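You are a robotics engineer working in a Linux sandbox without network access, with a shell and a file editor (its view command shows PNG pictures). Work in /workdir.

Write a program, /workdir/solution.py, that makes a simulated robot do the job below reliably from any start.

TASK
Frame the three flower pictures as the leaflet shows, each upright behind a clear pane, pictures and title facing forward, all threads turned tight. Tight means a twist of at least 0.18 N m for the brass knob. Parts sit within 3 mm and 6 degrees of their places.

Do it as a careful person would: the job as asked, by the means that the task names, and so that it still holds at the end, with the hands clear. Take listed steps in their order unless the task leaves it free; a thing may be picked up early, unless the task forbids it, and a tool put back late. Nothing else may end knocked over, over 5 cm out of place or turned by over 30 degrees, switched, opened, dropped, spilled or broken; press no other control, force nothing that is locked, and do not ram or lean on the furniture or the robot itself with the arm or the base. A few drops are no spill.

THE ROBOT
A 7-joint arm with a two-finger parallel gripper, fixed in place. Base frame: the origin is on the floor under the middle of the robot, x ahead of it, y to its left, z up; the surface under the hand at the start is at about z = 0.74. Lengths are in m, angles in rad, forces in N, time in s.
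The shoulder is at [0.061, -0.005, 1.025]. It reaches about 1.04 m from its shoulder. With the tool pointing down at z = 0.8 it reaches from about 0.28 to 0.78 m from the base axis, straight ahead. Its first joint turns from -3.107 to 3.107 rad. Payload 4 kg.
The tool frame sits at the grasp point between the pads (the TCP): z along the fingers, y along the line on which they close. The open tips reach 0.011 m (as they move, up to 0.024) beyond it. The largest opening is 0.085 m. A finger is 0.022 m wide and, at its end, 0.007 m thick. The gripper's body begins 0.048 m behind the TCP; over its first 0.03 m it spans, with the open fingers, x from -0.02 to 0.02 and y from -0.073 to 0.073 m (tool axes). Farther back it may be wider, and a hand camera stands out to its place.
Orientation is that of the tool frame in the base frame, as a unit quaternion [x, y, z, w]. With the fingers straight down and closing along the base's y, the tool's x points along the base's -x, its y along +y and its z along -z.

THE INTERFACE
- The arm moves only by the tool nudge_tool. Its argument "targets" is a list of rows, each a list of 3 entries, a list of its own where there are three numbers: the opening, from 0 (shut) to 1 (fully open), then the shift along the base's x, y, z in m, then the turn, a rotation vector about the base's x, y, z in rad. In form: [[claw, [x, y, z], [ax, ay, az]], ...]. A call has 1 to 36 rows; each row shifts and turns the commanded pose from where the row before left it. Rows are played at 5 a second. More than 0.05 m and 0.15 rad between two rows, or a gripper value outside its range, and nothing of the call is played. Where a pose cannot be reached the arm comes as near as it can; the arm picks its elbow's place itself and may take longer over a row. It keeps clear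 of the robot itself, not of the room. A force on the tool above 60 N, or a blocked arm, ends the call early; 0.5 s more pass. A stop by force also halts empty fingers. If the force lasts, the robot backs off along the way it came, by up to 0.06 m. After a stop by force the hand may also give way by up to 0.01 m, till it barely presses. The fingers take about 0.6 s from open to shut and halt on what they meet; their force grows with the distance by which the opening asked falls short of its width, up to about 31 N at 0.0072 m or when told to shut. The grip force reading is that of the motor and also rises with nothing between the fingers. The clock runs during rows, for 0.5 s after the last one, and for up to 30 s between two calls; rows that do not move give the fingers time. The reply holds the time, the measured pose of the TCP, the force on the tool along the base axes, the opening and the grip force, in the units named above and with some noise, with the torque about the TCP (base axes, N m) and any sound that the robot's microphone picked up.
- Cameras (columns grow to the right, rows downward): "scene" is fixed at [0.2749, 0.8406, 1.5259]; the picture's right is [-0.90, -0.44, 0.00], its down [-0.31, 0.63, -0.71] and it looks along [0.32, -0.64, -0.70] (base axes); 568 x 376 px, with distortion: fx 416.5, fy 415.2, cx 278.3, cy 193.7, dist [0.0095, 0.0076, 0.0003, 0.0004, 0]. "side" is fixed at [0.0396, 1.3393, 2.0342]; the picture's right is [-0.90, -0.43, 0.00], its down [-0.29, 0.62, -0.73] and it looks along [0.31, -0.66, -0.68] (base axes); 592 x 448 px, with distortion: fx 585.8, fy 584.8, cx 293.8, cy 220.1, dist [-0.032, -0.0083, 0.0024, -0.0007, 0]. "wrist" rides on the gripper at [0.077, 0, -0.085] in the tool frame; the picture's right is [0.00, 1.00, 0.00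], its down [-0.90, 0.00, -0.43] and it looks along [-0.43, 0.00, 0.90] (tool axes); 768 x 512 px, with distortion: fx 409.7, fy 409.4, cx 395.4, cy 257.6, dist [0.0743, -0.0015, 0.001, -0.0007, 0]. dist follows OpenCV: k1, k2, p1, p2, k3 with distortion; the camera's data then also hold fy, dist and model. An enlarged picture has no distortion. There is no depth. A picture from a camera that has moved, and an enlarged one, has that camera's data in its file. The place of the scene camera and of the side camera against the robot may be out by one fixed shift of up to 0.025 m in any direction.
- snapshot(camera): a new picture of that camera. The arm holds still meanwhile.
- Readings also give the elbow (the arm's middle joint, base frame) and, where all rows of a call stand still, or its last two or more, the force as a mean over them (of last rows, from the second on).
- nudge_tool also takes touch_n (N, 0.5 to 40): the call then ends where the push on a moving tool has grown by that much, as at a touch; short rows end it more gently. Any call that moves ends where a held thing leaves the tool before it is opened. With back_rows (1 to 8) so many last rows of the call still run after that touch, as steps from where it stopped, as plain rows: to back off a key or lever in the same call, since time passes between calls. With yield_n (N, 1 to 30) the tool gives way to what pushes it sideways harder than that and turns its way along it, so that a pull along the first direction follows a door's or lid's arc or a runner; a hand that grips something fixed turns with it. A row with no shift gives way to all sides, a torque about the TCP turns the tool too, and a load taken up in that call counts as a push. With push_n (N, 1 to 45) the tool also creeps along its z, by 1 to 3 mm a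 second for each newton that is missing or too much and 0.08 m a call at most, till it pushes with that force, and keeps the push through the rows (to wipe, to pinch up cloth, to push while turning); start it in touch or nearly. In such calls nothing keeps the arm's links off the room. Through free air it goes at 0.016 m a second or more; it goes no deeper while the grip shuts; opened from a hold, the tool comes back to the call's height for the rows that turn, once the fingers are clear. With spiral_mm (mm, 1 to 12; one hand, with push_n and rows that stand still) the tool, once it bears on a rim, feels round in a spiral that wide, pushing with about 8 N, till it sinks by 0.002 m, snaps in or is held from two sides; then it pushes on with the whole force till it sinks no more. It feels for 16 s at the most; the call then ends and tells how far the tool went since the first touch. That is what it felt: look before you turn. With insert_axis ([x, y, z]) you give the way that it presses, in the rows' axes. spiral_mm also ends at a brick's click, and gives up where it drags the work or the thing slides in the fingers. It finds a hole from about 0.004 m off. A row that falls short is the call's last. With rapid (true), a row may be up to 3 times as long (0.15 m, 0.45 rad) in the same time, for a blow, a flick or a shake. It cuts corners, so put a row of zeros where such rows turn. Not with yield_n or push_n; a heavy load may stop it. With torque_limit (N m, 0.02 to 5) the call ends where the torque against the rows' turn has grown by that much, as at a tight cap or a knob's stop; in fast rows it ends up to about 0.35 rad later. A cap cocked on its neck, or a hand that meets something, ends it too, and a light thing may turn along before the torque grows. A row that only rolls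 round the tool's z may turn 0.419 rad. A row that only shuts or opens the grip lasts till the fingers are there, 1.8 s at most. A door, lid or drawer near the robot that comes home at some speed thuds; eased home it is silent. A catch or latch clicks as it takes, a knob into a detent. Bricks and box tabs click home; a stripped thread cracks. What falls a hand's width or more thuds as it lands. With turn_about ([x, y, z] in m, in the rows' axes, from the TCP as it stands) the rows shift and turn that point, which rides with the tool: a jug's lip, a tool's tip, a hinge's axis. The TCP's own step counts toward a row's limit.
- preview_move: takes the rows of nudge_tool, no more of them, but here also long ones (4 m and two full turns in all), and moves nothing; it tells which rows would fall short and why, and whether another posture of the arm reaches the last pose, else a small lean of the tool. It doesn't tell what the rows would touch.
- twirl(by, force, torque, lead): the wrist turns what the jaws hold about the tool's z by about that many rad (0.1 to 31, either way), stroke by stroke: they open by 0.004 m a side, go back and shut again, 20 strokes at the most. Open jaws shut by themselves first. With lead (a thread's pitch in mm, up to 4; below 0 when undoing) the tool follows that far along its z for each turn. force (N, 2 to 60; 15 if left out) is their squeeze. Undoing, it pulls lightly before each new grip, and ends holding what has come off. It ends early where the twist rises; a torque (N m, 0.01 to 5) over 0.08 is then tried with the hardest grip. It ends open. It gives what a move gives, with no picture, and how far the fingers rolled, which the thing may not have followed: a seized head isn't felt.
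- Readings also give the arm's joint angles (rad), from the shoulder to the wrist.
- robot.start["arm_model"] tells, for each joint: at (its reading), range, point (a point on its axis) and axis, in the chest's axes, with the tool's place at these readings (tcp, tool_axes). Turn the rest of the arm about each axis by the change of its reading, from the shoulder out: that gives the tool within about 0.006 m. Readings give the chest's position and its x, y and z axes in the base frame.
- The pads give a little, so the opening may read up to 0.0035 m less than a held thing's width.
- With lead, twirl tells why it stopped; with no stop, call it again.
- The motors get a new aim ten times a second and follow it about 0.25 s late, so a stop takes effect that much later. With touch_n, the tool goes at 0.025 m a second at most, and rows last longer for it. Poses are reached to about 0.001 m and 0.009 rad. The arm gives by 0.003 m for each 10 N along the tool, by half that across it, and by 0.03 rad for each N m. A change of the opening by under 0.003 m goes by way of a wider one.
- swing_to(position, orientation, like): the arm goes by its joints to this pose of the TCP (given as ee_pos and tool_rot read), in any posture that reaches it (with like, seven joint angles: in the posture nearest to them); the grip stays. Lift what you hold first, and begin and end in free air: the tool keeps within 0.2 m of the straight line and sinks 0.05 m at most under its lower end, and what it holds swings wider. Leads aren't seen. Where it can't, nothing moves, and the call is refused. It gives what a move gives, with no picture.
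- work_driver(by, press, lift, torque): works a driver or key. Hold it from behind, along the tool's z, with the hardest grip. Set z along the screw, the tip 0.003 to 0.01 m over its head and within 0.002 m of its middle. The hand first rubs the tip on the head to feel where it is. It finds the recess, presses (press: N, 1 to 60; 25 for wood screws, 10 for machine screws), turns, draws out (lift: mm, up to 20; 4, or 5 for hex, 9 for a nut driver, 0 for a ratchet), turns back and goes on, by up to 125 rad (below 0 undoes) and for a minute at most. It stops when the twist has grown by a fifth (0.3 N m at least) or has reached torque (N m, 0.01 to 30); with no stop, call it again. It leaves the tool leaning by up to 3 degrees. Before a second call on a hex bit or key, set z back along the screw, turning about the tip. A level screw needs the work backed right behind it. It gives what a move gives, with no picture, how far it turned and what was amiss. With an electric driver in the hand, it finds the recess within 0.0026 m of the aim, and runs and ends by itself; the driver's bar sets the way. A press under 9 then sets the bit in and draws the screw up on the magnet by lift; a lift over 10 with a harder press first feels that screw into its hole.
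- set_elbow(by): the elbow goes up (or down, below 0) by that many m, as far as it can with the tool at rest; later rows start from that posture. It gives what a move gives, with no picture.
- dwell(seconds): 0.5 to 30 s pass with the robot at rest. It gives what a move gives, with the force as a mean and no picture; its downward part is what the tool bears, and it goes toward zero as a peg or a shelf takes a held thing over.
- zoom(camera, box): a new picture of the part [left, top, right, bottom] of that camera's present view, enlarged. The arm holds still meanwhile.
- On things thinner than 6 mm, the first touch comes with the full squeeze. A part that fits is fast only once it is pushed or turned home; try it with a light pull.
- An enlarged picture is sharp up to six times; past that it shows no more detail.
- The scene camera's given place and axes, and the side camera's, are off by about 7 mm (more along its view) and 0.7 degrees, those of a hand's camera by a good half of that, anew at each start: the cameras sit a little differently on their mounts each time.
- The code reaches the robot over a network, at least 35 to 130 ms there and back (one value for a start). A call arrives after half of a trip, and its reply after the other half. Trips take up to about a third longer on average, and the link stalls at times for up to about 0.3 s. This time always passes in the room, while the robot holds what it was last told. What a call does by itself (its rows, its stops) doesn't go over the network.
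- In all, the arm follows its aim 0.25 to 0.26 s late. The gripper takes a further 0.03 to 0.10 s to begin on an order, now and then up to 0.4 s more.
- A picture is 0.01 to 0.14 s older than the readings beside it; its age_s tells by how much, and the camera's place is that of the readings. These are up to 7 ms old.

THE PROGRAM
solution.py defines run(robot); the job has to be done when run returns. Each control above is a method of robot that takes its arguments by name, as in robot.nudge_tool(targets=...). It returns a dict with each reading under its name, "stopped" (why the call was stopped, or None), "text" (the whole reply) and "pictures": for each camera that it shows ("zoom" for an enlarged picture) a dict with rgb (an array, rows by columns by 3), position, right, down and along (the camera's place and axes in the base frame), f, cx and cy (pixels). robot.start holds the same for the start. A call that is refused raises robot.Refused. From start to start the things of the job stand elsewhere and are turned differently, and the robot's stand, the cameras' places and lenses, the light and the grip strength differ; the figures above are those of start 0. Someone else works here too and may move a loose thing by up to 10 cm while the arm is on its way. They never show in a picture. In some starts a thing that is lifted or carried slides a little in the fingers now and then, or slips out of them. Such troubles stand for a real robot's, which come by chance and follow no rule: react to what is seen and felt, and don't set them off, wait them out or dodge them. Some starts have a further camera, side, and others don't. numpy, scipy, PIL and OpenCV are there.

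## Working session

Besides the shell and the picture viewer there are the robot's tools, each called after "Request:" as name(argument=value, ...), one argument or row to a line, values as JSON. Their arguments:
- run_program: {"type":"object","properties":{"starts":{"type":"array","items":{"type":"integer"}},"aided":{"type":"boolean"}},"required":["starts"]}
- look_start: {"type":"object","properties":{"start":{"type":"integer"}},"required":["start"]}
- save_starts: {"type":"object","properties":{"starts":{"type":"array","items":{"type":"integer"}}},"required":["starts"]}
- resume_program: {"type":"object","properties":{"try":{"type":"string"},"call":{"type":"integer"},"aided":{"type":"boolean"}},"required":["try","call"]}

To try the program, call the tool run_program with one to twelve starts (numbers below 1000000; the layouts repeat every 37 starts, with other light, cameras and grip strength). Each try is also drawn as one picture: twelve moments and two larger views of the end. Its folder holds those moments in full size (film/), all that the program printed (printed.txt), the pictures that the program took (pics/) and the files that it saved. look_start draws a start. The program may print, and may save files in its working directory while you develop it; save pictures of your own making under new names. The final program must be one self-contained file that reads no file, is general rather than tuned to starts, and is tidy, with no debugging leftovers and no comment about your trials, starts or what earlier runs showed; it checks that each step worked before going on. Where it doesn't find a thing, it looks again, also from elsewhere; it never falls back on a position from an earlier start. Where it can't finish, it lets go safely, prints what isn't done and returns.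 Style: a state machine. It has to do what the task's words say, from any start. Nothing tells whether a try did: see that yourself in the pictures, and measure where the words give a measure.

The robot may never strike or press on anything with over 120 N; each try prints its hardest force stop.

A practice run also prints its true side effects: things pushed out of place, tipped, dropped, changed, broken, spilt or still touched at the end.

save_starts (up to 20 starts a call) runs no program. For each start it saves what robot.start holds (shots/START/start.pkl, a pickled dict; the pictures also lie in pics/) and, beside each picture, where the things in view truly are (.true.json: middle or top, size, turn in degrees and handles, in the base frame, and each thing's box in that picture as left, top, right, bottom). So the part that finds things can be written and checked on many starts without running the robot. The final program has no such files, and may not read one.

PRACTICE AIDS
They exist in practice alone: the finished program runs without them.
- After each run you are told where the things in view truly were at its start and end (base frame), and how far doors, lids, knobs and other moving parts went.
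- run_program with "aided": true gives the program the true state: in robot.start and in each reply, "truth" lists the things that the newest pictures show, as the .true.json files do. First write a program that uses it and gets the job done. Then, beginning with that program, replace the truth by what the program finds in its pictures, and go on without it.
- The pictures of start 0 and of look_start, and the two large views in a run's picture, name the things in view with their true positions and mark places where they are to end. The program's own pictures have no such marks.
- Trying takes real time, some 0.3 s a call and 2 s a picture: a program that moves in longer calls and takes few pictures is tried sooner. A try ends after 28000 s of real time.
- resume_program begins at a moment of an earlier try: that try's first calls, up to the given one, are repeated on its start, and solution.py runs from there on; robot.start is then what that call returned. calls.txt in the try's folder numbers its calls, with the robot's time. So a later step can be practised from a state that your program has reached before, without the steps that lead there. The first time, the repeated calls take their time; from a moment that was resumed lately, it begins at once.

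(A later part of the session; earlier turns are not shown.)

```bash
cd /workdir; sed -n 1,330p src/g_job.py
```

```text
# ---------------------------------------------------------------------------------- turning a knob

PITCH = 0.001
THREAD_START = 0.0063   # how far above its seat a knob is when the thread takes it
TIGHT = 0.18            # N m: the twist that is asked for
FIRM, ENOUGH = 0.30, 0.21   # the twist aimed at, and one that will do where the pads slip before that


class Thread:
    """A knob on its rod, turned by rolling the tool, which may lean a little against the rod."""
    SWEEP = 2.4                             # rad to each side of the wrist's middle
    HEAD = (tip_reach(0.025) - 0.007) * Z   # where the knob's head belongs in the tool frame

    def __init__(self, arm, target, height):
        self.arm, self.target, self.height = arm, target, height
        self.width = arm.opening
        self.light_grip = self.width - 0.052 / max(arm.reply["grasp_force"], 20)
        self.level = arm.pose[:3, 1]        # the line on which the fingers close square to the rod
        self.twists = []                    # the highest of each stroke with the hardest grip

    def error(self):
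        """From the point between the pads to the knob's head."""
        return apply(self.target, (0.006 + max(self.height, 0.0)) * Z) - apply(self.arm.pose, self.HEAD)

    def wind_back(self, wrist_angle):
        """Lets go, rolls back till the wrist stands at this angle, and centres the fingers on the knob."""
        arm = self.arm
        arm.grip(self.width + 0.012)
        before = self.error()
        arm.roll(arm.wrist_angle - wrist_angle)
        arm.play([arm.row((before + self.error()) / 2)])
        note("   back", before * 1e3, self.error() * 1e3, arm.wrist_angle)

    def turn_down(self):
        """Turns the knob with a light grip, as far as the wrist goes; tells whether that ended early."""
        arm, before = self.arm, self.arm.pose
        arm.grip(self.light_grip)
        by = max(arm.wrist_angle + self.SWEEP, 0.4)
        stopped = arm.roll(by, shift=-PITCH * by / (2 * np.pi) * Z * (self.height > 0), torque_limit=0.12)
        turned = (turn_between(before, arm.pose) @ before[:3, 2] + 0.5) % (2 * np.pi) - 0.5
        self.height -= PITCH * turned / (2 * np.pi)
        note("   down", by, turned, self.height * 1e3, self.error() * 1e3, arm.reply["wrist_force"], arm.reply["torque"], arm.opening, arm.reply["grasp_force"], stopped)
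        return bool(stopped)

    def has_taken(self):
        """Tries with a light pull whether the thread holds the knob."""
        arm, before = self.arm, self.arm.pose
        taken = arm.feel(shifted(before, 0.008 * Z), 3, 0.0015) and distance(before, arm.pose) < 0.004
        note("pull", taken, off(before, arm.pose, pose(before[:3, 3])), arm.reply["wrist_force"])
        return taken

    def swivel(self, by):
        """Turns the tool about the rod, and gives the twist with which the knob holds against that."""
        arm, count = self.arm, int(abs(by) / 0.14) + 1
        lever = arm.pose[:3, :3] @ self.HEAD
        arm.play([arm.row(spin=by / count * Z)] * count, turn_about=lever.tolist())
        if np.linalg.norm(self.error()) > 0.005:
            raise Setback("the fingers have strayed from the knob")
        return arm.reply["torque"][2] - np.cross(lever, arm.reply["wrist_force"])[2]

    def tighten(self):
        """Turns the knob in small steps with the hardest grip and lets go; gives the highest twist."""
        arm = self.arm
        closing = arm.pose[:3, 1]
        past = np.arctan2(np.cross(self.level, closing) @ arm.pose[:3, 2], self.level @ closing)
        options = arm.wrist_angle + (past + np.pi / 2) % np.pi - np.pi / 2 + np.array([-np.pi, 0, np.pi])
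        self.wind_back(options[np.abs(options - 0.2).argmin()])
        square, twists, highest = arm.pose, [], 0.0
        self.swivel(0.32)
        arm.grip(0.0)
        while highest < FIRM and len(twists) < (16 if highest > 0.07 else 6):
            twists.append(self.swivel(-0.04))
            highest = max(highest, sum(twists[-3:]) / 3)
        note("   firm", np.array(twists), highest, self.error() * 1e3, arm.reply["wrist_force"], arm.reply["torque"], arm.opening)
        arm.grip(self.width + 0.012)
        self.swivel(turn_between(arm.pose, square)[2])
        return highest


# ---------------------------------------------------------------------------------- the job

LOOKING_CLAW = 0.022    # with the fingers so, they hide little and their edges show the camera's mounting
# Ways of looking: the point looked at, its distance, and the tool's bearing and tilt in degrees.
BOARD_LOOKS = (((-0.06, -0.25, 0), 0.40, 0, 25), ((-0.02, 0, 0.02), 0.32, 75, 50), ((-0.06, 0, 0), 0.40, 0, 25),
               ((-0.06, 0.24, 0), 0.40, 15, 30), ((-0.02, 0.02, 0.02), 0.30, -35, 10))
LEAFLET_LOOKS = (((0.14, -0.05, 0.05), 0.48, 0, 60), ((0.14, 0.1, 0.05), 0.48, 15, 60))
FOOT_LOOKS = (((-0.02, -0.06, 0.05), 0.34, 0, 45), ((-0.02, 0.06, 0.05), 0.34, 45, 45))
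ROUND_LOOKS = (((-0.07, 0, 0), 0.36, 0, 25), ((-0.04, -0.08, 0), 0.36, 65, 55), ((-0.09, 0, 0), 0.36, 0, 60),
               ((-0.04, 0.08, 0), 0.36, -65, 55), ((-0.07, 0, 0), 0.36, 0, -10))
FRAME_LOOKS = (((-0.02, 0.03, 0.09), 0.34, 0, 75), ((-0.02, -0.03, 0.09), 0.36, 0, 45))
LOOSE_THINGS = Boxes.spanning((-0.33, 0.2, -0.5, 0.5, 0, 0.12))     # room kept for parts whose place is not known
DITHER = ((0, 0), (-1, 0), (1, 0), (0, 1), (0, -1))     # aims at an opening: along the pads and across them
MOST_MISSES = 7
MOST_EFFORTS = 30       # plans and setbacks on the way to one place
MOST_VIEWS = 24         # in one search
MOST_STROKES = 10       # with the hardest grip, on one knob


class Job:
    """A state machine: each state is a method that does one step, checks it and gives the next state."""

    def __init__(self, robot):
        self.robot = robot
        self.arm = Arm(robot)
        self.room = None
        self.views = []             # of the wrist camera, since things last changed
        self.focus = None           # where a part was lost
        self.transfer = None
        self.drag = None
        self.held = None            # the held part's pose in the tool frame
        self.misses = []            # where the held part has met the rim, from the middle of the opening
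        self.aside = np.zeros(3)    # by which the aim is moved after a miss
        self.foot_in_doubt = False
        self.thread = None          # the knob that is being turned
        self.tight = []             # the places of the knobs that are tight
        self.troubles = []          # poses of the tool at which a step has failed
        self.faults = []            # what is amiss with the finished frame
        self.efforts = 0
        self.fewest_open = len(PLACES)
        self.reason = None

    def run(self):
        state = self.locate
        while state:
            try:
                state = state()
            except (Setback, self.robot.Refused) as setback:
                state = self.after(setback)

    def after(self, setback):
        """The state that follows a step that did not work."""
        print(f"Setback: {setback}.")
        self.efforts, self.reason = self.efforts + 1, str(setback)
        return self.recover if self.efforts <= MOST_EFFORTS + 4 * (self.held is not None) else self.give_up

    # Finding things.

    def locate(self):
        """Finds the board and the leaflet roughly."""
        for views in self.overviews():
            match, board = find_board(views, self.arm.shoulder)
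            seen, share = fit_outline(PLAIN_FIXTURE, board, views, [0.02] * 3 + [0.01, 0.01, 0.03],
                                      [0.012, 0.008, 0.006, 0.004, 0.003])
            contrast, leaflet = find_leaflet(views, seen)
            note("locate", match, share, contrast, leaflet[:3, 3])
            if match > 0.3 and share > SEEN and contrast > 0.1:
                self.room = Room(board, leaflet)
                return self.survey
        raise Setback("the framing board and the leaflet were not found")

    def overviews(self):
        """Views of the whole table: from each fixed camera, then from the hand held high."""
        for camera in sorted(self.robot.start["pictures"].keys() - {"wrist"}):
            yield [View(self.robot.snapshot(camera=camera)["pictures"][camera], np.zeros(6))]
        arm, views = self.arm, []
        arm.rise()
        for bearing in (-1.0, -0.35, 0.35, 1.0):
            arm.swing(np.array([bearing, -0.2, 0, 1.3, 0, 1.3, 0]))
            views.append(arm.look())
        yield views

    def look_from(self, tool):
        self.arm.travel(tool, self.wide_berth())
        return self.arm.look()

    def wide_berth(self):
        """Readies the hand for looking, and gives what it has to keep clear of meanwhile."""
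        self.arm.claw = LOOKING_CLAW
        return self.room.obstacles() + LOOSE_THINGS.at(self.room.board)

    def looks_at(self, frame, looks):
        """Takes these looks one by one, but for those that the arm cannot get to."""
        for look in looks:
            with contextlib.suppress(NoWay):
                yield self.look_from(stance(self.arm, self.wide_berth(), frame, *look))

    def look_at(self, frame, looks):
        views = list(self.looks_at(frame, looks))
        if not views:
            raise NoWay("there is no place to look from")
        return views

    def scout(self, count):
        """Takes more views, of the places that those at hand show least."""
        for _ in range(count):
            self.views.append(self.look_from(vantage(self.arm, self.room, self.wide_berth(), self.views,
                                                     *self.room.hiding_places(self.focus))))

    def survey(self):
        """Measures the board, the foot, the leaflet and the mounting of the wrist camera."""
        room = self.room
        self.views = self.look_at(room.board, BOARD_LOOKS)
        room.board = find_board(self.views, self.arm.shoulder)[1]
        share = room.measure(self.views)
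        note("survey", share, self.arm.mount * 1e3, room.tint)
        if share < SEEN:
            self.room = None
            raise Setback("the framing board could not be measured")
        if not room.measure_leaflet(self.views):
            self.views += self.looks_at(room.board, LEAFLET_LOOKS)
            room.measure_leaflet(self.views)
        self.arm.hazard = room.hazard
        self.scout(3)
        return self.search

    def search(self):
        """Finds the missing parts in the views at hand, or looks for them from more places."""
        room = self.room
        if self.views:
            room.take_stock(self.views, len(self.views) >= MOST_VIEWS / 2, self.focus)
        missing = room.missing()
        if not missing:
            self.focus = None
            return self.choose
        self.reason = "not found: " + ", ".join(kind.name for kind in missing)
        note(self.reason)
        if len(self.views) >= MOST_VIEWS:
            return self.give_up
        if self.focus is not None and len(self.views) < 2 and any(kind.stands for kind in missing):
            self.views += self.looks_at(room.level(pose(self.focus)), ROUND_LOOKS)
            self.scout(max(0, 4 - len(self.views)))
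        else:
            self.scout(2)
        return self.search

    def lose(self, *parts):
        """Forgets where these parts are, so that they are looked for."""
        self.room.parts = [part for part in self.room.parts if part not in parts]
        self.views, self.focus = [], np.r_[parts[0].pose[:2, 3], self.room.board[2, 3] + 0.02] if parts else None

    def check_foot(self):
        """Measures the foot anew from two sides; it lies loose and may have slid."""
        room = self.room
        where, share = room.fit_foot(self.look_at(room.foot, FOOT_LOOKS), 40)
        note("check foot", share, off(room.foot, where))
        if share < SEEN:
            raise Setback("the foot is not where it was")
        if room.slide_to(where) > 0.0008:
            room.move_foot(where)
        self.foot_in_doubt = False
        return self.choose

    # Taking a part.

    def open_places(self):
        return [place for place in PLACES if place in self.room.unfilled() or place.kind is KNOB and place not in self.tight]

    def choose(self):
        """Plans the next pick and put, in the leaflet's order."""
        arm, room, places = self.arm, self.room, self.open_places()
        if len(places) < self.fewest_open:
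            self.fewest_open, self.efforts, self.troubles, arm.wary = len(places), 0, [], False
        if self.efforts > MOST_EFFORTS:
            return self.give_up
        if self.foot_in_doubt:
            return self.check_foot
        if room.missing():
            return self.search
        if not places:
            return self.inspect
        place, self.efforts = places[0], self.efforts + 1
        if place not in room.unfilled():
            return self.reach_for_knob
        move = place is PLACES[0] and self.efforts < MOST_EFFORTS / 2 and early_move(arm, room, self.troubles) \
            or next_move(arm, room, places, self.troubles)
        if move is None:
            self.lose(*room.loose(place.kind))
            raise Setback(f"there is no way to take the {place.kind.name}")
        if isinstance(move, Drag):
            self.drag = move
            note("plan DRAG", move.part.kind.name, apply(inverse(room.board), move.part.pose[:3, 3]), move.shift @ room.board[:3, :3], move.tool[:3, 2])
            return self.slide
        self.transfer = move
        note("plan", (t := move).part.kind.name, apply(inverse(room.board), t.part.pose[:3, 3]), "to", apply(inverse(room.board), t.target[:3, 3]), "tilt", t.grasp.tilt, "cost", float(t.cost), "fall", float(t.fall), t.grasp.play)
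        return self.approach

    def slide(self):
        """Slides the part with the finger tips; where it has got to is then seen anew."""
        arm, room, drag = self.arm, self.room, self.drag
        arm.claw = 0.0
        arm.travel(shifted(drag.tool, 0.05 * Z), room.obstacles(), then=[drag.tool, shifted(drag.tool, drag.shift)])
        self.lose(drag.part)
        room.drags.append(drag)
        self.foot_in_doubt, self.focus = True, self.focus + drag.shift / 2
        met = arm.close_in(drag.tool, Z, (0.025, 0.008))
        if drag.part.kind in PUSHED:
            if not met and not arm.feel(drag.tool, 4):
                arm.feel(shifted(drag.tool, drag.shift), 5, 0.003)
        elif met or arm.feel(shifted(drag.tool, -0.02 * Z), 2, 0.002):
            note("touch", off(drag.tool, arm.pose, room.level(drag.tool)))
            end = arm.pose[:3, 3] + drag.shift
            for share in (0.7, 1):
                rows = arm.rows([shifted(arm.pose, share * (end - arm.pose[:3, 3]) * (1, 1, 0))], 0.004)
                if arm.play([arm.row()] * 2 + rows, push_n=5, insert_axis=[0, 0, -1]):
                    break
        note("dragged", met, off(drag.tool, arm.pose, room.level(drag.tool)), arm.reply["wrist_force"], arm.reply["stopped"])
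        arm.move(shifted(arm.pose, 0.05 * Z - 0.004 * unit(drag.shift)), step=0.025)
        return self.choose

    def approach(self):
        """Goes near the part and sees whether it is still there."""
        arm, room, t = self.arm, self.room, self.transfer
        part, arm.claw = t.part, t.grasp.opening
        self.troubles.append(t.pick)
        arm.travel(backed(t.pick, STANDOFF), room.obstacles(), then=[t.pick, shifted(t.pick, LIFT * Z)])
        view = arm.look()
        seen, share = room.refit(part, view)
        note("seen", share, off(part.pose, seen, room.level(part.pose)))
        if share > (0.35 if part.kind in room.tumbled and part.kind.stands else 0.48):
            part.pose, planned = seen, part.pose
            if angle(planned, seen) > 0.2:
                self.troubles.pop()
                return self.choose
        elif len(self.troubles) < 3 or share < 0.3:
            self.lose(part)
            self.views = [view]
            raise Setback(f"the {part.kind.name} is not where it was")
        return self.grasp

    def take(self, tool):
        """Goes in by feel and grips the part; backs out again where that fails."""
        arm, t = self.arm, self.transfer
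        met = arm.close_in(tool, -tool[:3, 2], (0.045, 0.028, 0.012, 0))
        note("at grasp", met, off(tool, arm.pose), arm.reply["wrist_force"])
        if not met and t.grasp.press:
            arm.feel(backed(tool, -t.grasp.press), 3, 0.0015)
            note("pressed", off(tool, arm.pose), arm.reply["wrist_force"])
        if not met:
            arm.grip(t.grasp.width - 0.008)
            arm.grip(0.0 if arm.opening > t.grasp.width - 0.004 else arm.claw)
```

```bash
cd /workdir; cat dev/harness.py dev/run2.py build.py final.py; cat dev/truth.py | head -60; cat dev/ed.py; nproc
```

```text
# ---- dev harness (not part of the final program)
import pickle, io, time, traceback
np.set_printoptions(precision=3, suppress=True, linewidth=220)
def off(a, b, frame=None):
    f = a if frame is None else frame
    c = inverse(f) @ b @ inverse(a) @ f
    if frame is not None and distance(frame, a) > 0.13: c[:3, 3] = (b[:3, 3] - a[:3, 3]) @ f[:3, :3]
    return "[" + " ".join(f"{v:.1f}" for v in c[:3, 3] * 1e3) + " | " + " ".join(f"{v:.0f}" for v in turn_between(pose(), c) * 1e3) + "]"
SPY = None; QUIET = 0
def note(*a):
    print(f"#{SPY.n} t{SPY.t:.0f}" if SPY else "", *[f"{v:.3f}" if isinstance(v, float) else str(v).replace("\n", " | ") for v in a], file=SPY.file if SPY else None, flush=True) if not QUIET else 0
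class Spy:
    def __init__(s, robot, n=0):
        s.r, s.n, s.t, s.log, s.Refused, s.start, s.truth = robot, n, 0, [], robot.Refused, robot.start, robot.start.get('truth')
        s.file = open('notes.txt', 'w')
    def __getattr__(s, name):
        def call(**kw):
            s.n += 1
            try: r = getattr(s.r, name)(**kw)
            except s.Refused as e:
                note('REFUSED', name, str(e)[:150]); s.n -= 1; raise
            s.t = r.get('time', s.t)
            if r.get('pictures') and r.get('truth'): s.truth = r['truth']
            s.log.append((s.n, name, kw, {k: v for k, v in r.items() if k != 'pictures'}))
            if name == 'preview_move' and 'fall short' in r['text']: note('PREVIEW', r['text'][:200])
            for l in r['text'].split('\n'):
                if any(w in l for w in ('sound', 'heard', 'crack', 'click', 'thud', 'microphone')): note('SOUND', l)
            if name == 'set_elbow': note('ELBOW', r['elbow'], r['joint angles'], r['ee_pos'], r['text'][:100])
            return r
        return call
NAMED = {'POST': POST, 'PANE': PANE, 'PLATE': PLATE, 'RAIL': RAIL, 'KNOB': KNOB, **{f'PIC{i}': p for i, p in enumerate((FERN, ROSE, POPPY))}, **{f'PL{i}': p for i, p in enumerate(PLACES)}}
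def dumps(x):
    f = io.BytesIO(); p = pickle.Pickler(f)
    def pid(o):
        if isinstance(o, Spy): return 'robot'
        if isinstance(o, type) and o.__name__ in globals() and globals()[o.__name__] is o and o.__module__ == Job.__module__: return 'class ' + o.__name__
        return next((k for k, v in NAMED.items() if v is o), None)
    p.persistent_id = pid; p.dump(x); return f.getvalue()
def loads(b, robot=None):
    u = pickle.Unpickler(io.BytesIO(b))
    u.persistent_load = lambda k: robot if k == 'robot' else globals()[k[6:]] if k.startswith('class ') else NAMED[k]
    return u.load()
LOUD=0
def true_report(job):
    T=SPY.start.get('truth')
    if not T: return
    F=true_fixture(T); r=job.room; note('board err',off(F,r.board)); tp=true_parts(T,F)
    for p in r.parts:
        q=min((q for q in tp if q.kind is p.kind),key=lambda q:distance(q.pose,p.pose),default=None)
        if q is None or distance(q.pose,p.pose)>.002: note('   ERR',p.kind.name,q and ((p.pose[:3,3]-q.pose[:3,3])@F[:3,:3]*1e3).round(1))
def run(robot):
    global SPY
    SPY = Spy(robot); job = Job(SPY); saved = {}; state = job.locate; first = True; t0=time.time()
    if globals().get('ONLY'): keep=[PLACES[i] for i in ONLY]
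    try:
        while state:
            name = state.__name__
            if SPY.t > globals().get('LIMIT', 1700): note('TIME LIMIT'); break
            if name == 'choose' and first:
                first = False; true_report(job)
                if globals().get('SURVEY_ONLY'): break
                if globals().get('ONLY'):
                    Room.missing=(lambda all_: lambda s: Counter(p.kind for p in all_) - globals().get('SKIPPED', Counter()) - Counter(p.kind for p in s.parts))(list(PLACES)); PLACES[:] = keep
                    if 10 not in ONLY or 11 not in ONLY: globals()['early_move']=lambda *a: None
            views, job.views, lv, job.arm.last_view = job.views, [], job.arm.last_view, None
            saved[SPY.n] = (name, dumps(job.__dict__)); job.views, job.arm.last_view = views, lv
            if name not in ('screw','grasp','insert','align','release','verify','approach'): note('==', name, f'real {time.time()-t0:.0f} cpu {time.process_time():.0f} mem {__import__("resource").getrusage(0).ru_maxrss>>10}')
            try: state = state()
            except (Setback, robot.Refused) as e:
                note('SETBACK in', name, e)
                if job.held is not None or name in ('grasp',): SPY.snapshot(camera='scene')
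                state = job.after(e)
    except Exception:
        print(traceback.format_exc())
    job.views = []; job.arm.last_view = None
    saved[SPY.n] = ('end', dumps(job.__dict__))
    pickle.dump(dict(saved=saved, log=SPY.log), open('dev.pkl', 'wb'))
import glob,sys
s=''.join(open(f).read() for f in sorted(glob.glob('/workdir/src/*.py')))
for a in sys.argv[1:]:
    s+='\n'+(open(a).read() if a.endswith('.py') else a)+'\n'
open('/workdir/solution.py','w').write(s.rstrip()+'\n')
import glob,re,ast,sys
s=''.join(open(f).read() for f in sorted(glob.glob('/workdir/src/*.py')))
s=re.sub(r'(?m)^ *note\(.*\n','',s)
s,n=re.subn(r'    def miss\(self\):\n.*\n\n','',s); assert n==1
s=s.replace('done = self.swing_through','self.swing_through')
s=s.rstrip()+'\n'
tree=ast.parse(s)
from collections import Counter
words=Counter(re.findall(r'\w+',ast.unparse(tree)))
loads=Counter(n.id for n in ast.walk(tree) if isinstance(n,ast.Name) and isinstance(n.ctx,ast.Load))+Counter(n.attr for n in ast.walk(tree) if isinstance(n,ast.Attribute) and isinstance(n.ctx,ast.Load))
for n in ast.walk(tree):
    if isinstance(n,(ast.FunctionDef,ast.ClassDef)) and not loads[n.name] and not n.name.startswith('__'): print('unused def',n.name)
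    if isinstance(n,ast.Name) and isinstance(n.ctx,ast.Store) and not loads[n.id] and n.id!='_': print('unused',n.id,n.lineno)
    if isinstance(n,ast.Attribute) and isinstance(n.ctx,ast.Store) and not loads[n.attr]: print('unused attr',n.attr,n.lineno)
    if isinstance(n,ast.alias) and not loads[n.asname or n.name]: print('unused import',n.name)
    if isinstance(n,ast.FunctionDef):
        used={m.id for m in ast.walk(n) if isinstance(m,ast.Name) and isinstance(m.ctx,ast.Load)}
        for m in ast.walk(n):
            name=m.id if isinstance(m,ast.Name) and isinstance(m.ctx,ast.Store) else m.arg if isinstance(m,ast.arg) else None
            if name and name not in used and name not in('_','self'): print('unused local',n.name,name,m.lineno)
import builtins
defined={n.id for n in ast.walk(tree) if isinstance(n,ast.Name) and isinstance(n.ctx,ast.Store)}|{n.arg for n in ast.walk(tree) if isinstance(n,ast.arg)}|{n.name for n in ast.walk(tree) if isinstance(n,(ast.FunctionDef,ast.ClassDef,ast.ExceptHandler))}|{n.asname or n.name for n in ast.walk(tree) if isinstance(n,ast.alias)}|set(dir(builtins))
print('undefined',{n.id for n in ast.walk(tree) if isinstance(n,ast.Name)}-defined)
L=s.split('\n'); print(len(L),'lines; over 120:',sum(len(l)>120 for l in L),'over 135:',sum(len(l)>135 for l in L),'max',max(map(len,L)))
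open(sys.argv[1] if sys.argv[1:] else '/workdir/solution.py','w').write(s)
KINDS={'grooved post':POST,'fern picture':FERN,'rose picture':ROSE,'poppy picture':POPPY,'acrylic pane':PANE,'top rail':RAIL,'brass knob':KNOB,'title plate':PLATE}
def true_fixture(T):
    t=[x for x in T if x['name']=='title plate'][0]
    F=turn(Z,t['yaw']+90); F[:3,3]=np.array(t['centre'])+F[:3,:3]@[.18,-.1,-.011]; return F
def true_parts(T,F):
    out=[]
    for t in T:
        if t['name'] not in KINDS: continue
        k=KINDS[t['name']]; R=turn(Z,t['yaw']+90)
        if t['tilt']:
            s=1
            if k is RAIL: s=np.sign(apply(inverse(F),np.array(t['centre']))[0])*np.sign(R[:3,0]@F[:3,0])
            R=R@turn(Y,s*t['tilt'])
        out.append(Part(k,pose(t['centre'],R[:3,:3])))
    return out
def sub(f,a,b):
    f='/workdir/'+f; s=open(f).read(); assert s.count(a)==1,(f,s.count(a),a[:80]); open(f,'w').write(s.replace(a,b))
def between(f,a,b,new):
    f='/workdir/'+f; s=open(f).read(); assert s.count(a)==1,(f,s.count(a),a); i=s.index(a); j=s.index(b,i+1) if b else len(s); open(f,'w').write(s[:i]+new+s[j:])
2
```

```bash
cd /workdir; ls runs/038_start2016/pics/*.png | xargs -n1 basename | tr '\n' ' '; awk '$2>235 && $2<330' runs/038_start2016/calls.txt | tr '\n' ';'; cat runs/038_start2016/pics/810_wrist.json
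```

```text
000_scene.png 000_side.png 000_wrist.png 001_scene.png 006_wrist.png 010_wrist.png 014_wrist.png 017_wrist.png 021_wrist.png 026_wrist.png 030_wrist.png 034_wrist.png 039_wrist.png 042_wrist.png 046_wrist.png 059_wrist.png 068_wrist.png 074_wrist.png 086_wrist.png 095_wrist.png 100_wrist.png 117_wrist.png 124_wrist.png 130_wrist.png 141_wrist.png 151_wrist.png 155_wrist.png 176_wrist.png 182_wrist.png 186_wrist.png 208_wrist.png 211_wrist.png 222_wrist.png 226_wrist.png 229_wrist.png 232_wrist.png 243_wrist.png 247_wrist.png 250_wrist.png 253_wrist.png 266_wrist.png 271_wrist.png 274_wrist.png 277_wrist.png 288_wrist.png 291_wrist.png 294_wrist.png 298_wrist.png 308_wrist.png 313_wrist.png 317_wrist.png 320_wrist.png 331_wrist.png 334_wrist.png 338_wrist.png 343_wrist.png 356_wrist.png 360_wrist.png 363_wrist.png 366_wrist.png 377_wrist.png 380_wrist.png 384_wrist.png 389_wrist.png 401_wrist.png 406_wrist.png 410_wrist.png 413_wrist.png 424_wrist.png 428_wrist.png 432_wrist.png 436_wrist.png 450_wrist.png 454_wrist.png 457_wrist.png 460_wrist.png 471_wrist.png 475_wrist.png 478_wrist.png 481_wrist.png 492_wrist.png 495_wrist.png 499_wrist.png 503_wrist.png 506_wrist.png 509_wrist.png 522_wrist.png 526_wrist.png 529_wrist.png 533_wrist.png 543_wrist.png 547_wrist.png 550_wrist.png 553_wrist.png 564_wrist.png 568_wrist.png 571_wrist.png 574_wrist.png 584_wrist.png 587_wrist.png 592_wrist.png 595_wrist.png 605_wrist.png 608_wrist.png 611_wrist.png 614_wrist.png 625_wrist.png 628_wrist.png 632_wrist.png 635_wrist.png 638_wrist.png 641_wrist.png 654_wrist.png 658_wrist.png 661_wrist.png 664_wrist.png 674_wrist.png 678_wrist.png 682_wrist.png 686_wrist.png 696_wrist.png 699_wrist.png 702_wrist.png 705_wrist.png 715_wrist.png 720_wrist.png 723_wrist.png 726_wrist.png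 738_wrist.png 742_wrist.png 745_wrist.png 748_wrist.png 759_wrist.png 763_wrist.png 766_wrist.png 769_wrist.png 779_wrist.png 783_wrist.png 787_wrist.png 790_wrist.png 801_wrist.png 804_wrist.png 807_wrist.png 810_wrist.png 129 236.0 s nudge_tool;130 237.2 s nudge_tool;131 238.3 s nudge_tool;132 239.3 s nudge_tool;133 241.2 s nudge_tool;134 242.7 s swing_to;135 243.8 s swing_to;136 245.5 s swing_to;137 248.9 s swing_to;138 255.3 s swing_to;139 257.3 s swing_to;140 258.8 s swing_to;141 260.2 s swing_to;142 261.4 s swing_to;143 261.6 s preview_move;144 263.8 s nudge_tool;145 263.8 s snapshot;146 264.8 s nudge_tool;147 265.7 s nudge_tool;148 267.2 s nudge_tool;149 268.3 s nudge_tool;150 269.7 s nudge_tool;151 269.7 s snapshot;152 270.1 s preview_move;153 278.3 s nudge_tool;154 278.4 s snapshot;155 280.1 s nudge_tool;156 281.5 s nudge_tool;157 282.9 s nudge_tool;158 284.0 s nudge_tool;159 285.7 s nudge_tool;160 286.6 s nudge_tool;161 288.6 s nudge_tool;162 289.8 s swing_to;163 290.9 s swing_to;164 292.1 s swing_to;165 293.4 s swing_to;166 294.6 s swing_to;167 294.8 s preview_move;168 302.2 s nudge_tool;169 303.8 s nudge_tool;170 315.7 s swing_to;171 315.8 s preview_move;172 319.9 s nudge_tool;173 320.0 s snapshot;174 320.2 s preview_move;175 327.6 s nudge_tool;176 327.6 s snapshot;{"position": [0.5764, 0.0923, 1.1601], "right": [0.6044, -0.7967, 0.0055], "down": [-0.7914, -0.5997, 0.1184], "along": [-0.091, -0.076, -0.993], "f": 409.7, "cx": 395.4, "cy": 257.6, "fy": 409.4, "dist": [0.0743, -0.0015, 0.001, -0.0007, 0], "model": "radial", "age_s": 0.09}
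```

```bash
cd /workdir; sed -n 168,250p runs/038_start2016/calls.txt | tr '\n' ';'; cat > /tmp/m.py <<'E'
import cv2,numpy as np,sys
d='runs/038_start2016/pics/'
ids=[182,186,208,211,222,226,229,232,243,247,250,253,266,271,274,277]
t=[]
for i in ids:
    im=cv2.resize(cv2.imread(d+f'{i}_wrist.png'),(480,320)); cv2.putText(im,str(i),(5,18),0,0.6,(0,0,255),2); t.append(im)
cv2.imwrite('/tmp/m.png',np.vstack([np.hstack(t[i:i+4]) for i in range(0,16,4)]))
E
python /tmp/m.py
```

```text
168 302.2 s nudge_tool;169 303.8 s nudge_tool;170 315.7 s swing_to;171 315.8 s preview_move;172 319.9 s nudge_tool;173 320.0 s snapshot;174 320.2 s preview_move;175 327.6 s nudge_tool;176 327.6 s snapshot;177 330.2 s preview_move;178 337.6 s nudge_tool;179 339.1 s nudge_tool;180 340.5 s nudge_tool;181 341.5 s nudge_tool;182 344.2 s nudge_tool;183 345.6 s nudge_tool;184 345.7 s preview_move;185 351.6 s nudge_tool;186 351.7 s snapshot;187 351.8 s preview_move;188 359.5 s nudge_tool;189 359.6 s snapshot;190 359.9 s preview_move;191 365.4 s nudge_tool;192 365.5 s snapshot;193 365.8 s preview_move;194 369.7 s nudge_tool;195 369.8 s snapshot;196 372.0 s preview_move;197 376.8 s nudge_tool;198 378.5 s nudge_tool;199 379.9 s nudge_tool;200 380.8 s nudge_tool;201 385.6 s nudge_tool;202 386.9 s nudge_tool;203 387.0 s preview_move;204 392.4 s nudge_tool;205 392.4 s snapshot;206 392.5 s preview_move;207 400.3 s nudge_tool;208 400.3 s snapshot;209 400.6 s preview_move;210 407.8 s nudge_tool;211 407.9 s snapshot;212 408.1 s preview_move;213 415.2 s nudge_tool;214 415.3 s snapshot;215 417.4 s preview_move;216 425.1 s nudge_tool;217 426.9 s nudge_tool;218 428.2 s nudge_tool;219 429.2 s nudge_tool;220 431.9 s nudge_tool;221 433.3 s nudge_tool;222 437.0 s nudge_tool;223 441.7 s swing_to;224 441.8 s preview_move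;225 446.8 s nudge_tool;226 446.8 s snapshot;227 446.9 s preview_move;228 454.6 s nudge_tool;229 455.4 s nudge_tool;230 455.4 s snapshot;231 455.8 s preview_move;232 462.9 s nudge_tool;233 462.9 s snapshot;234 463.2 s preview_move;235 468.7 s nudge_tool;236 468.8 s snapshot;237 470.9 s preview_move;238 477.2 s nudge_tool;239 478.9 s nudge_tool;240 480.3 s nudge_tool;241 481.2 s nudge_tool;242 484.0 s nudge_tool;243 485.4 s nudge_tool;244 485.4 s preview_move;245 490.4 s nudge_tool;246 490.5 s snapshot;247 490.6 s preview_move;248 498.3 s nudge_tool;249 498.4 s snapshot;250 498.7 s preview_move;
```

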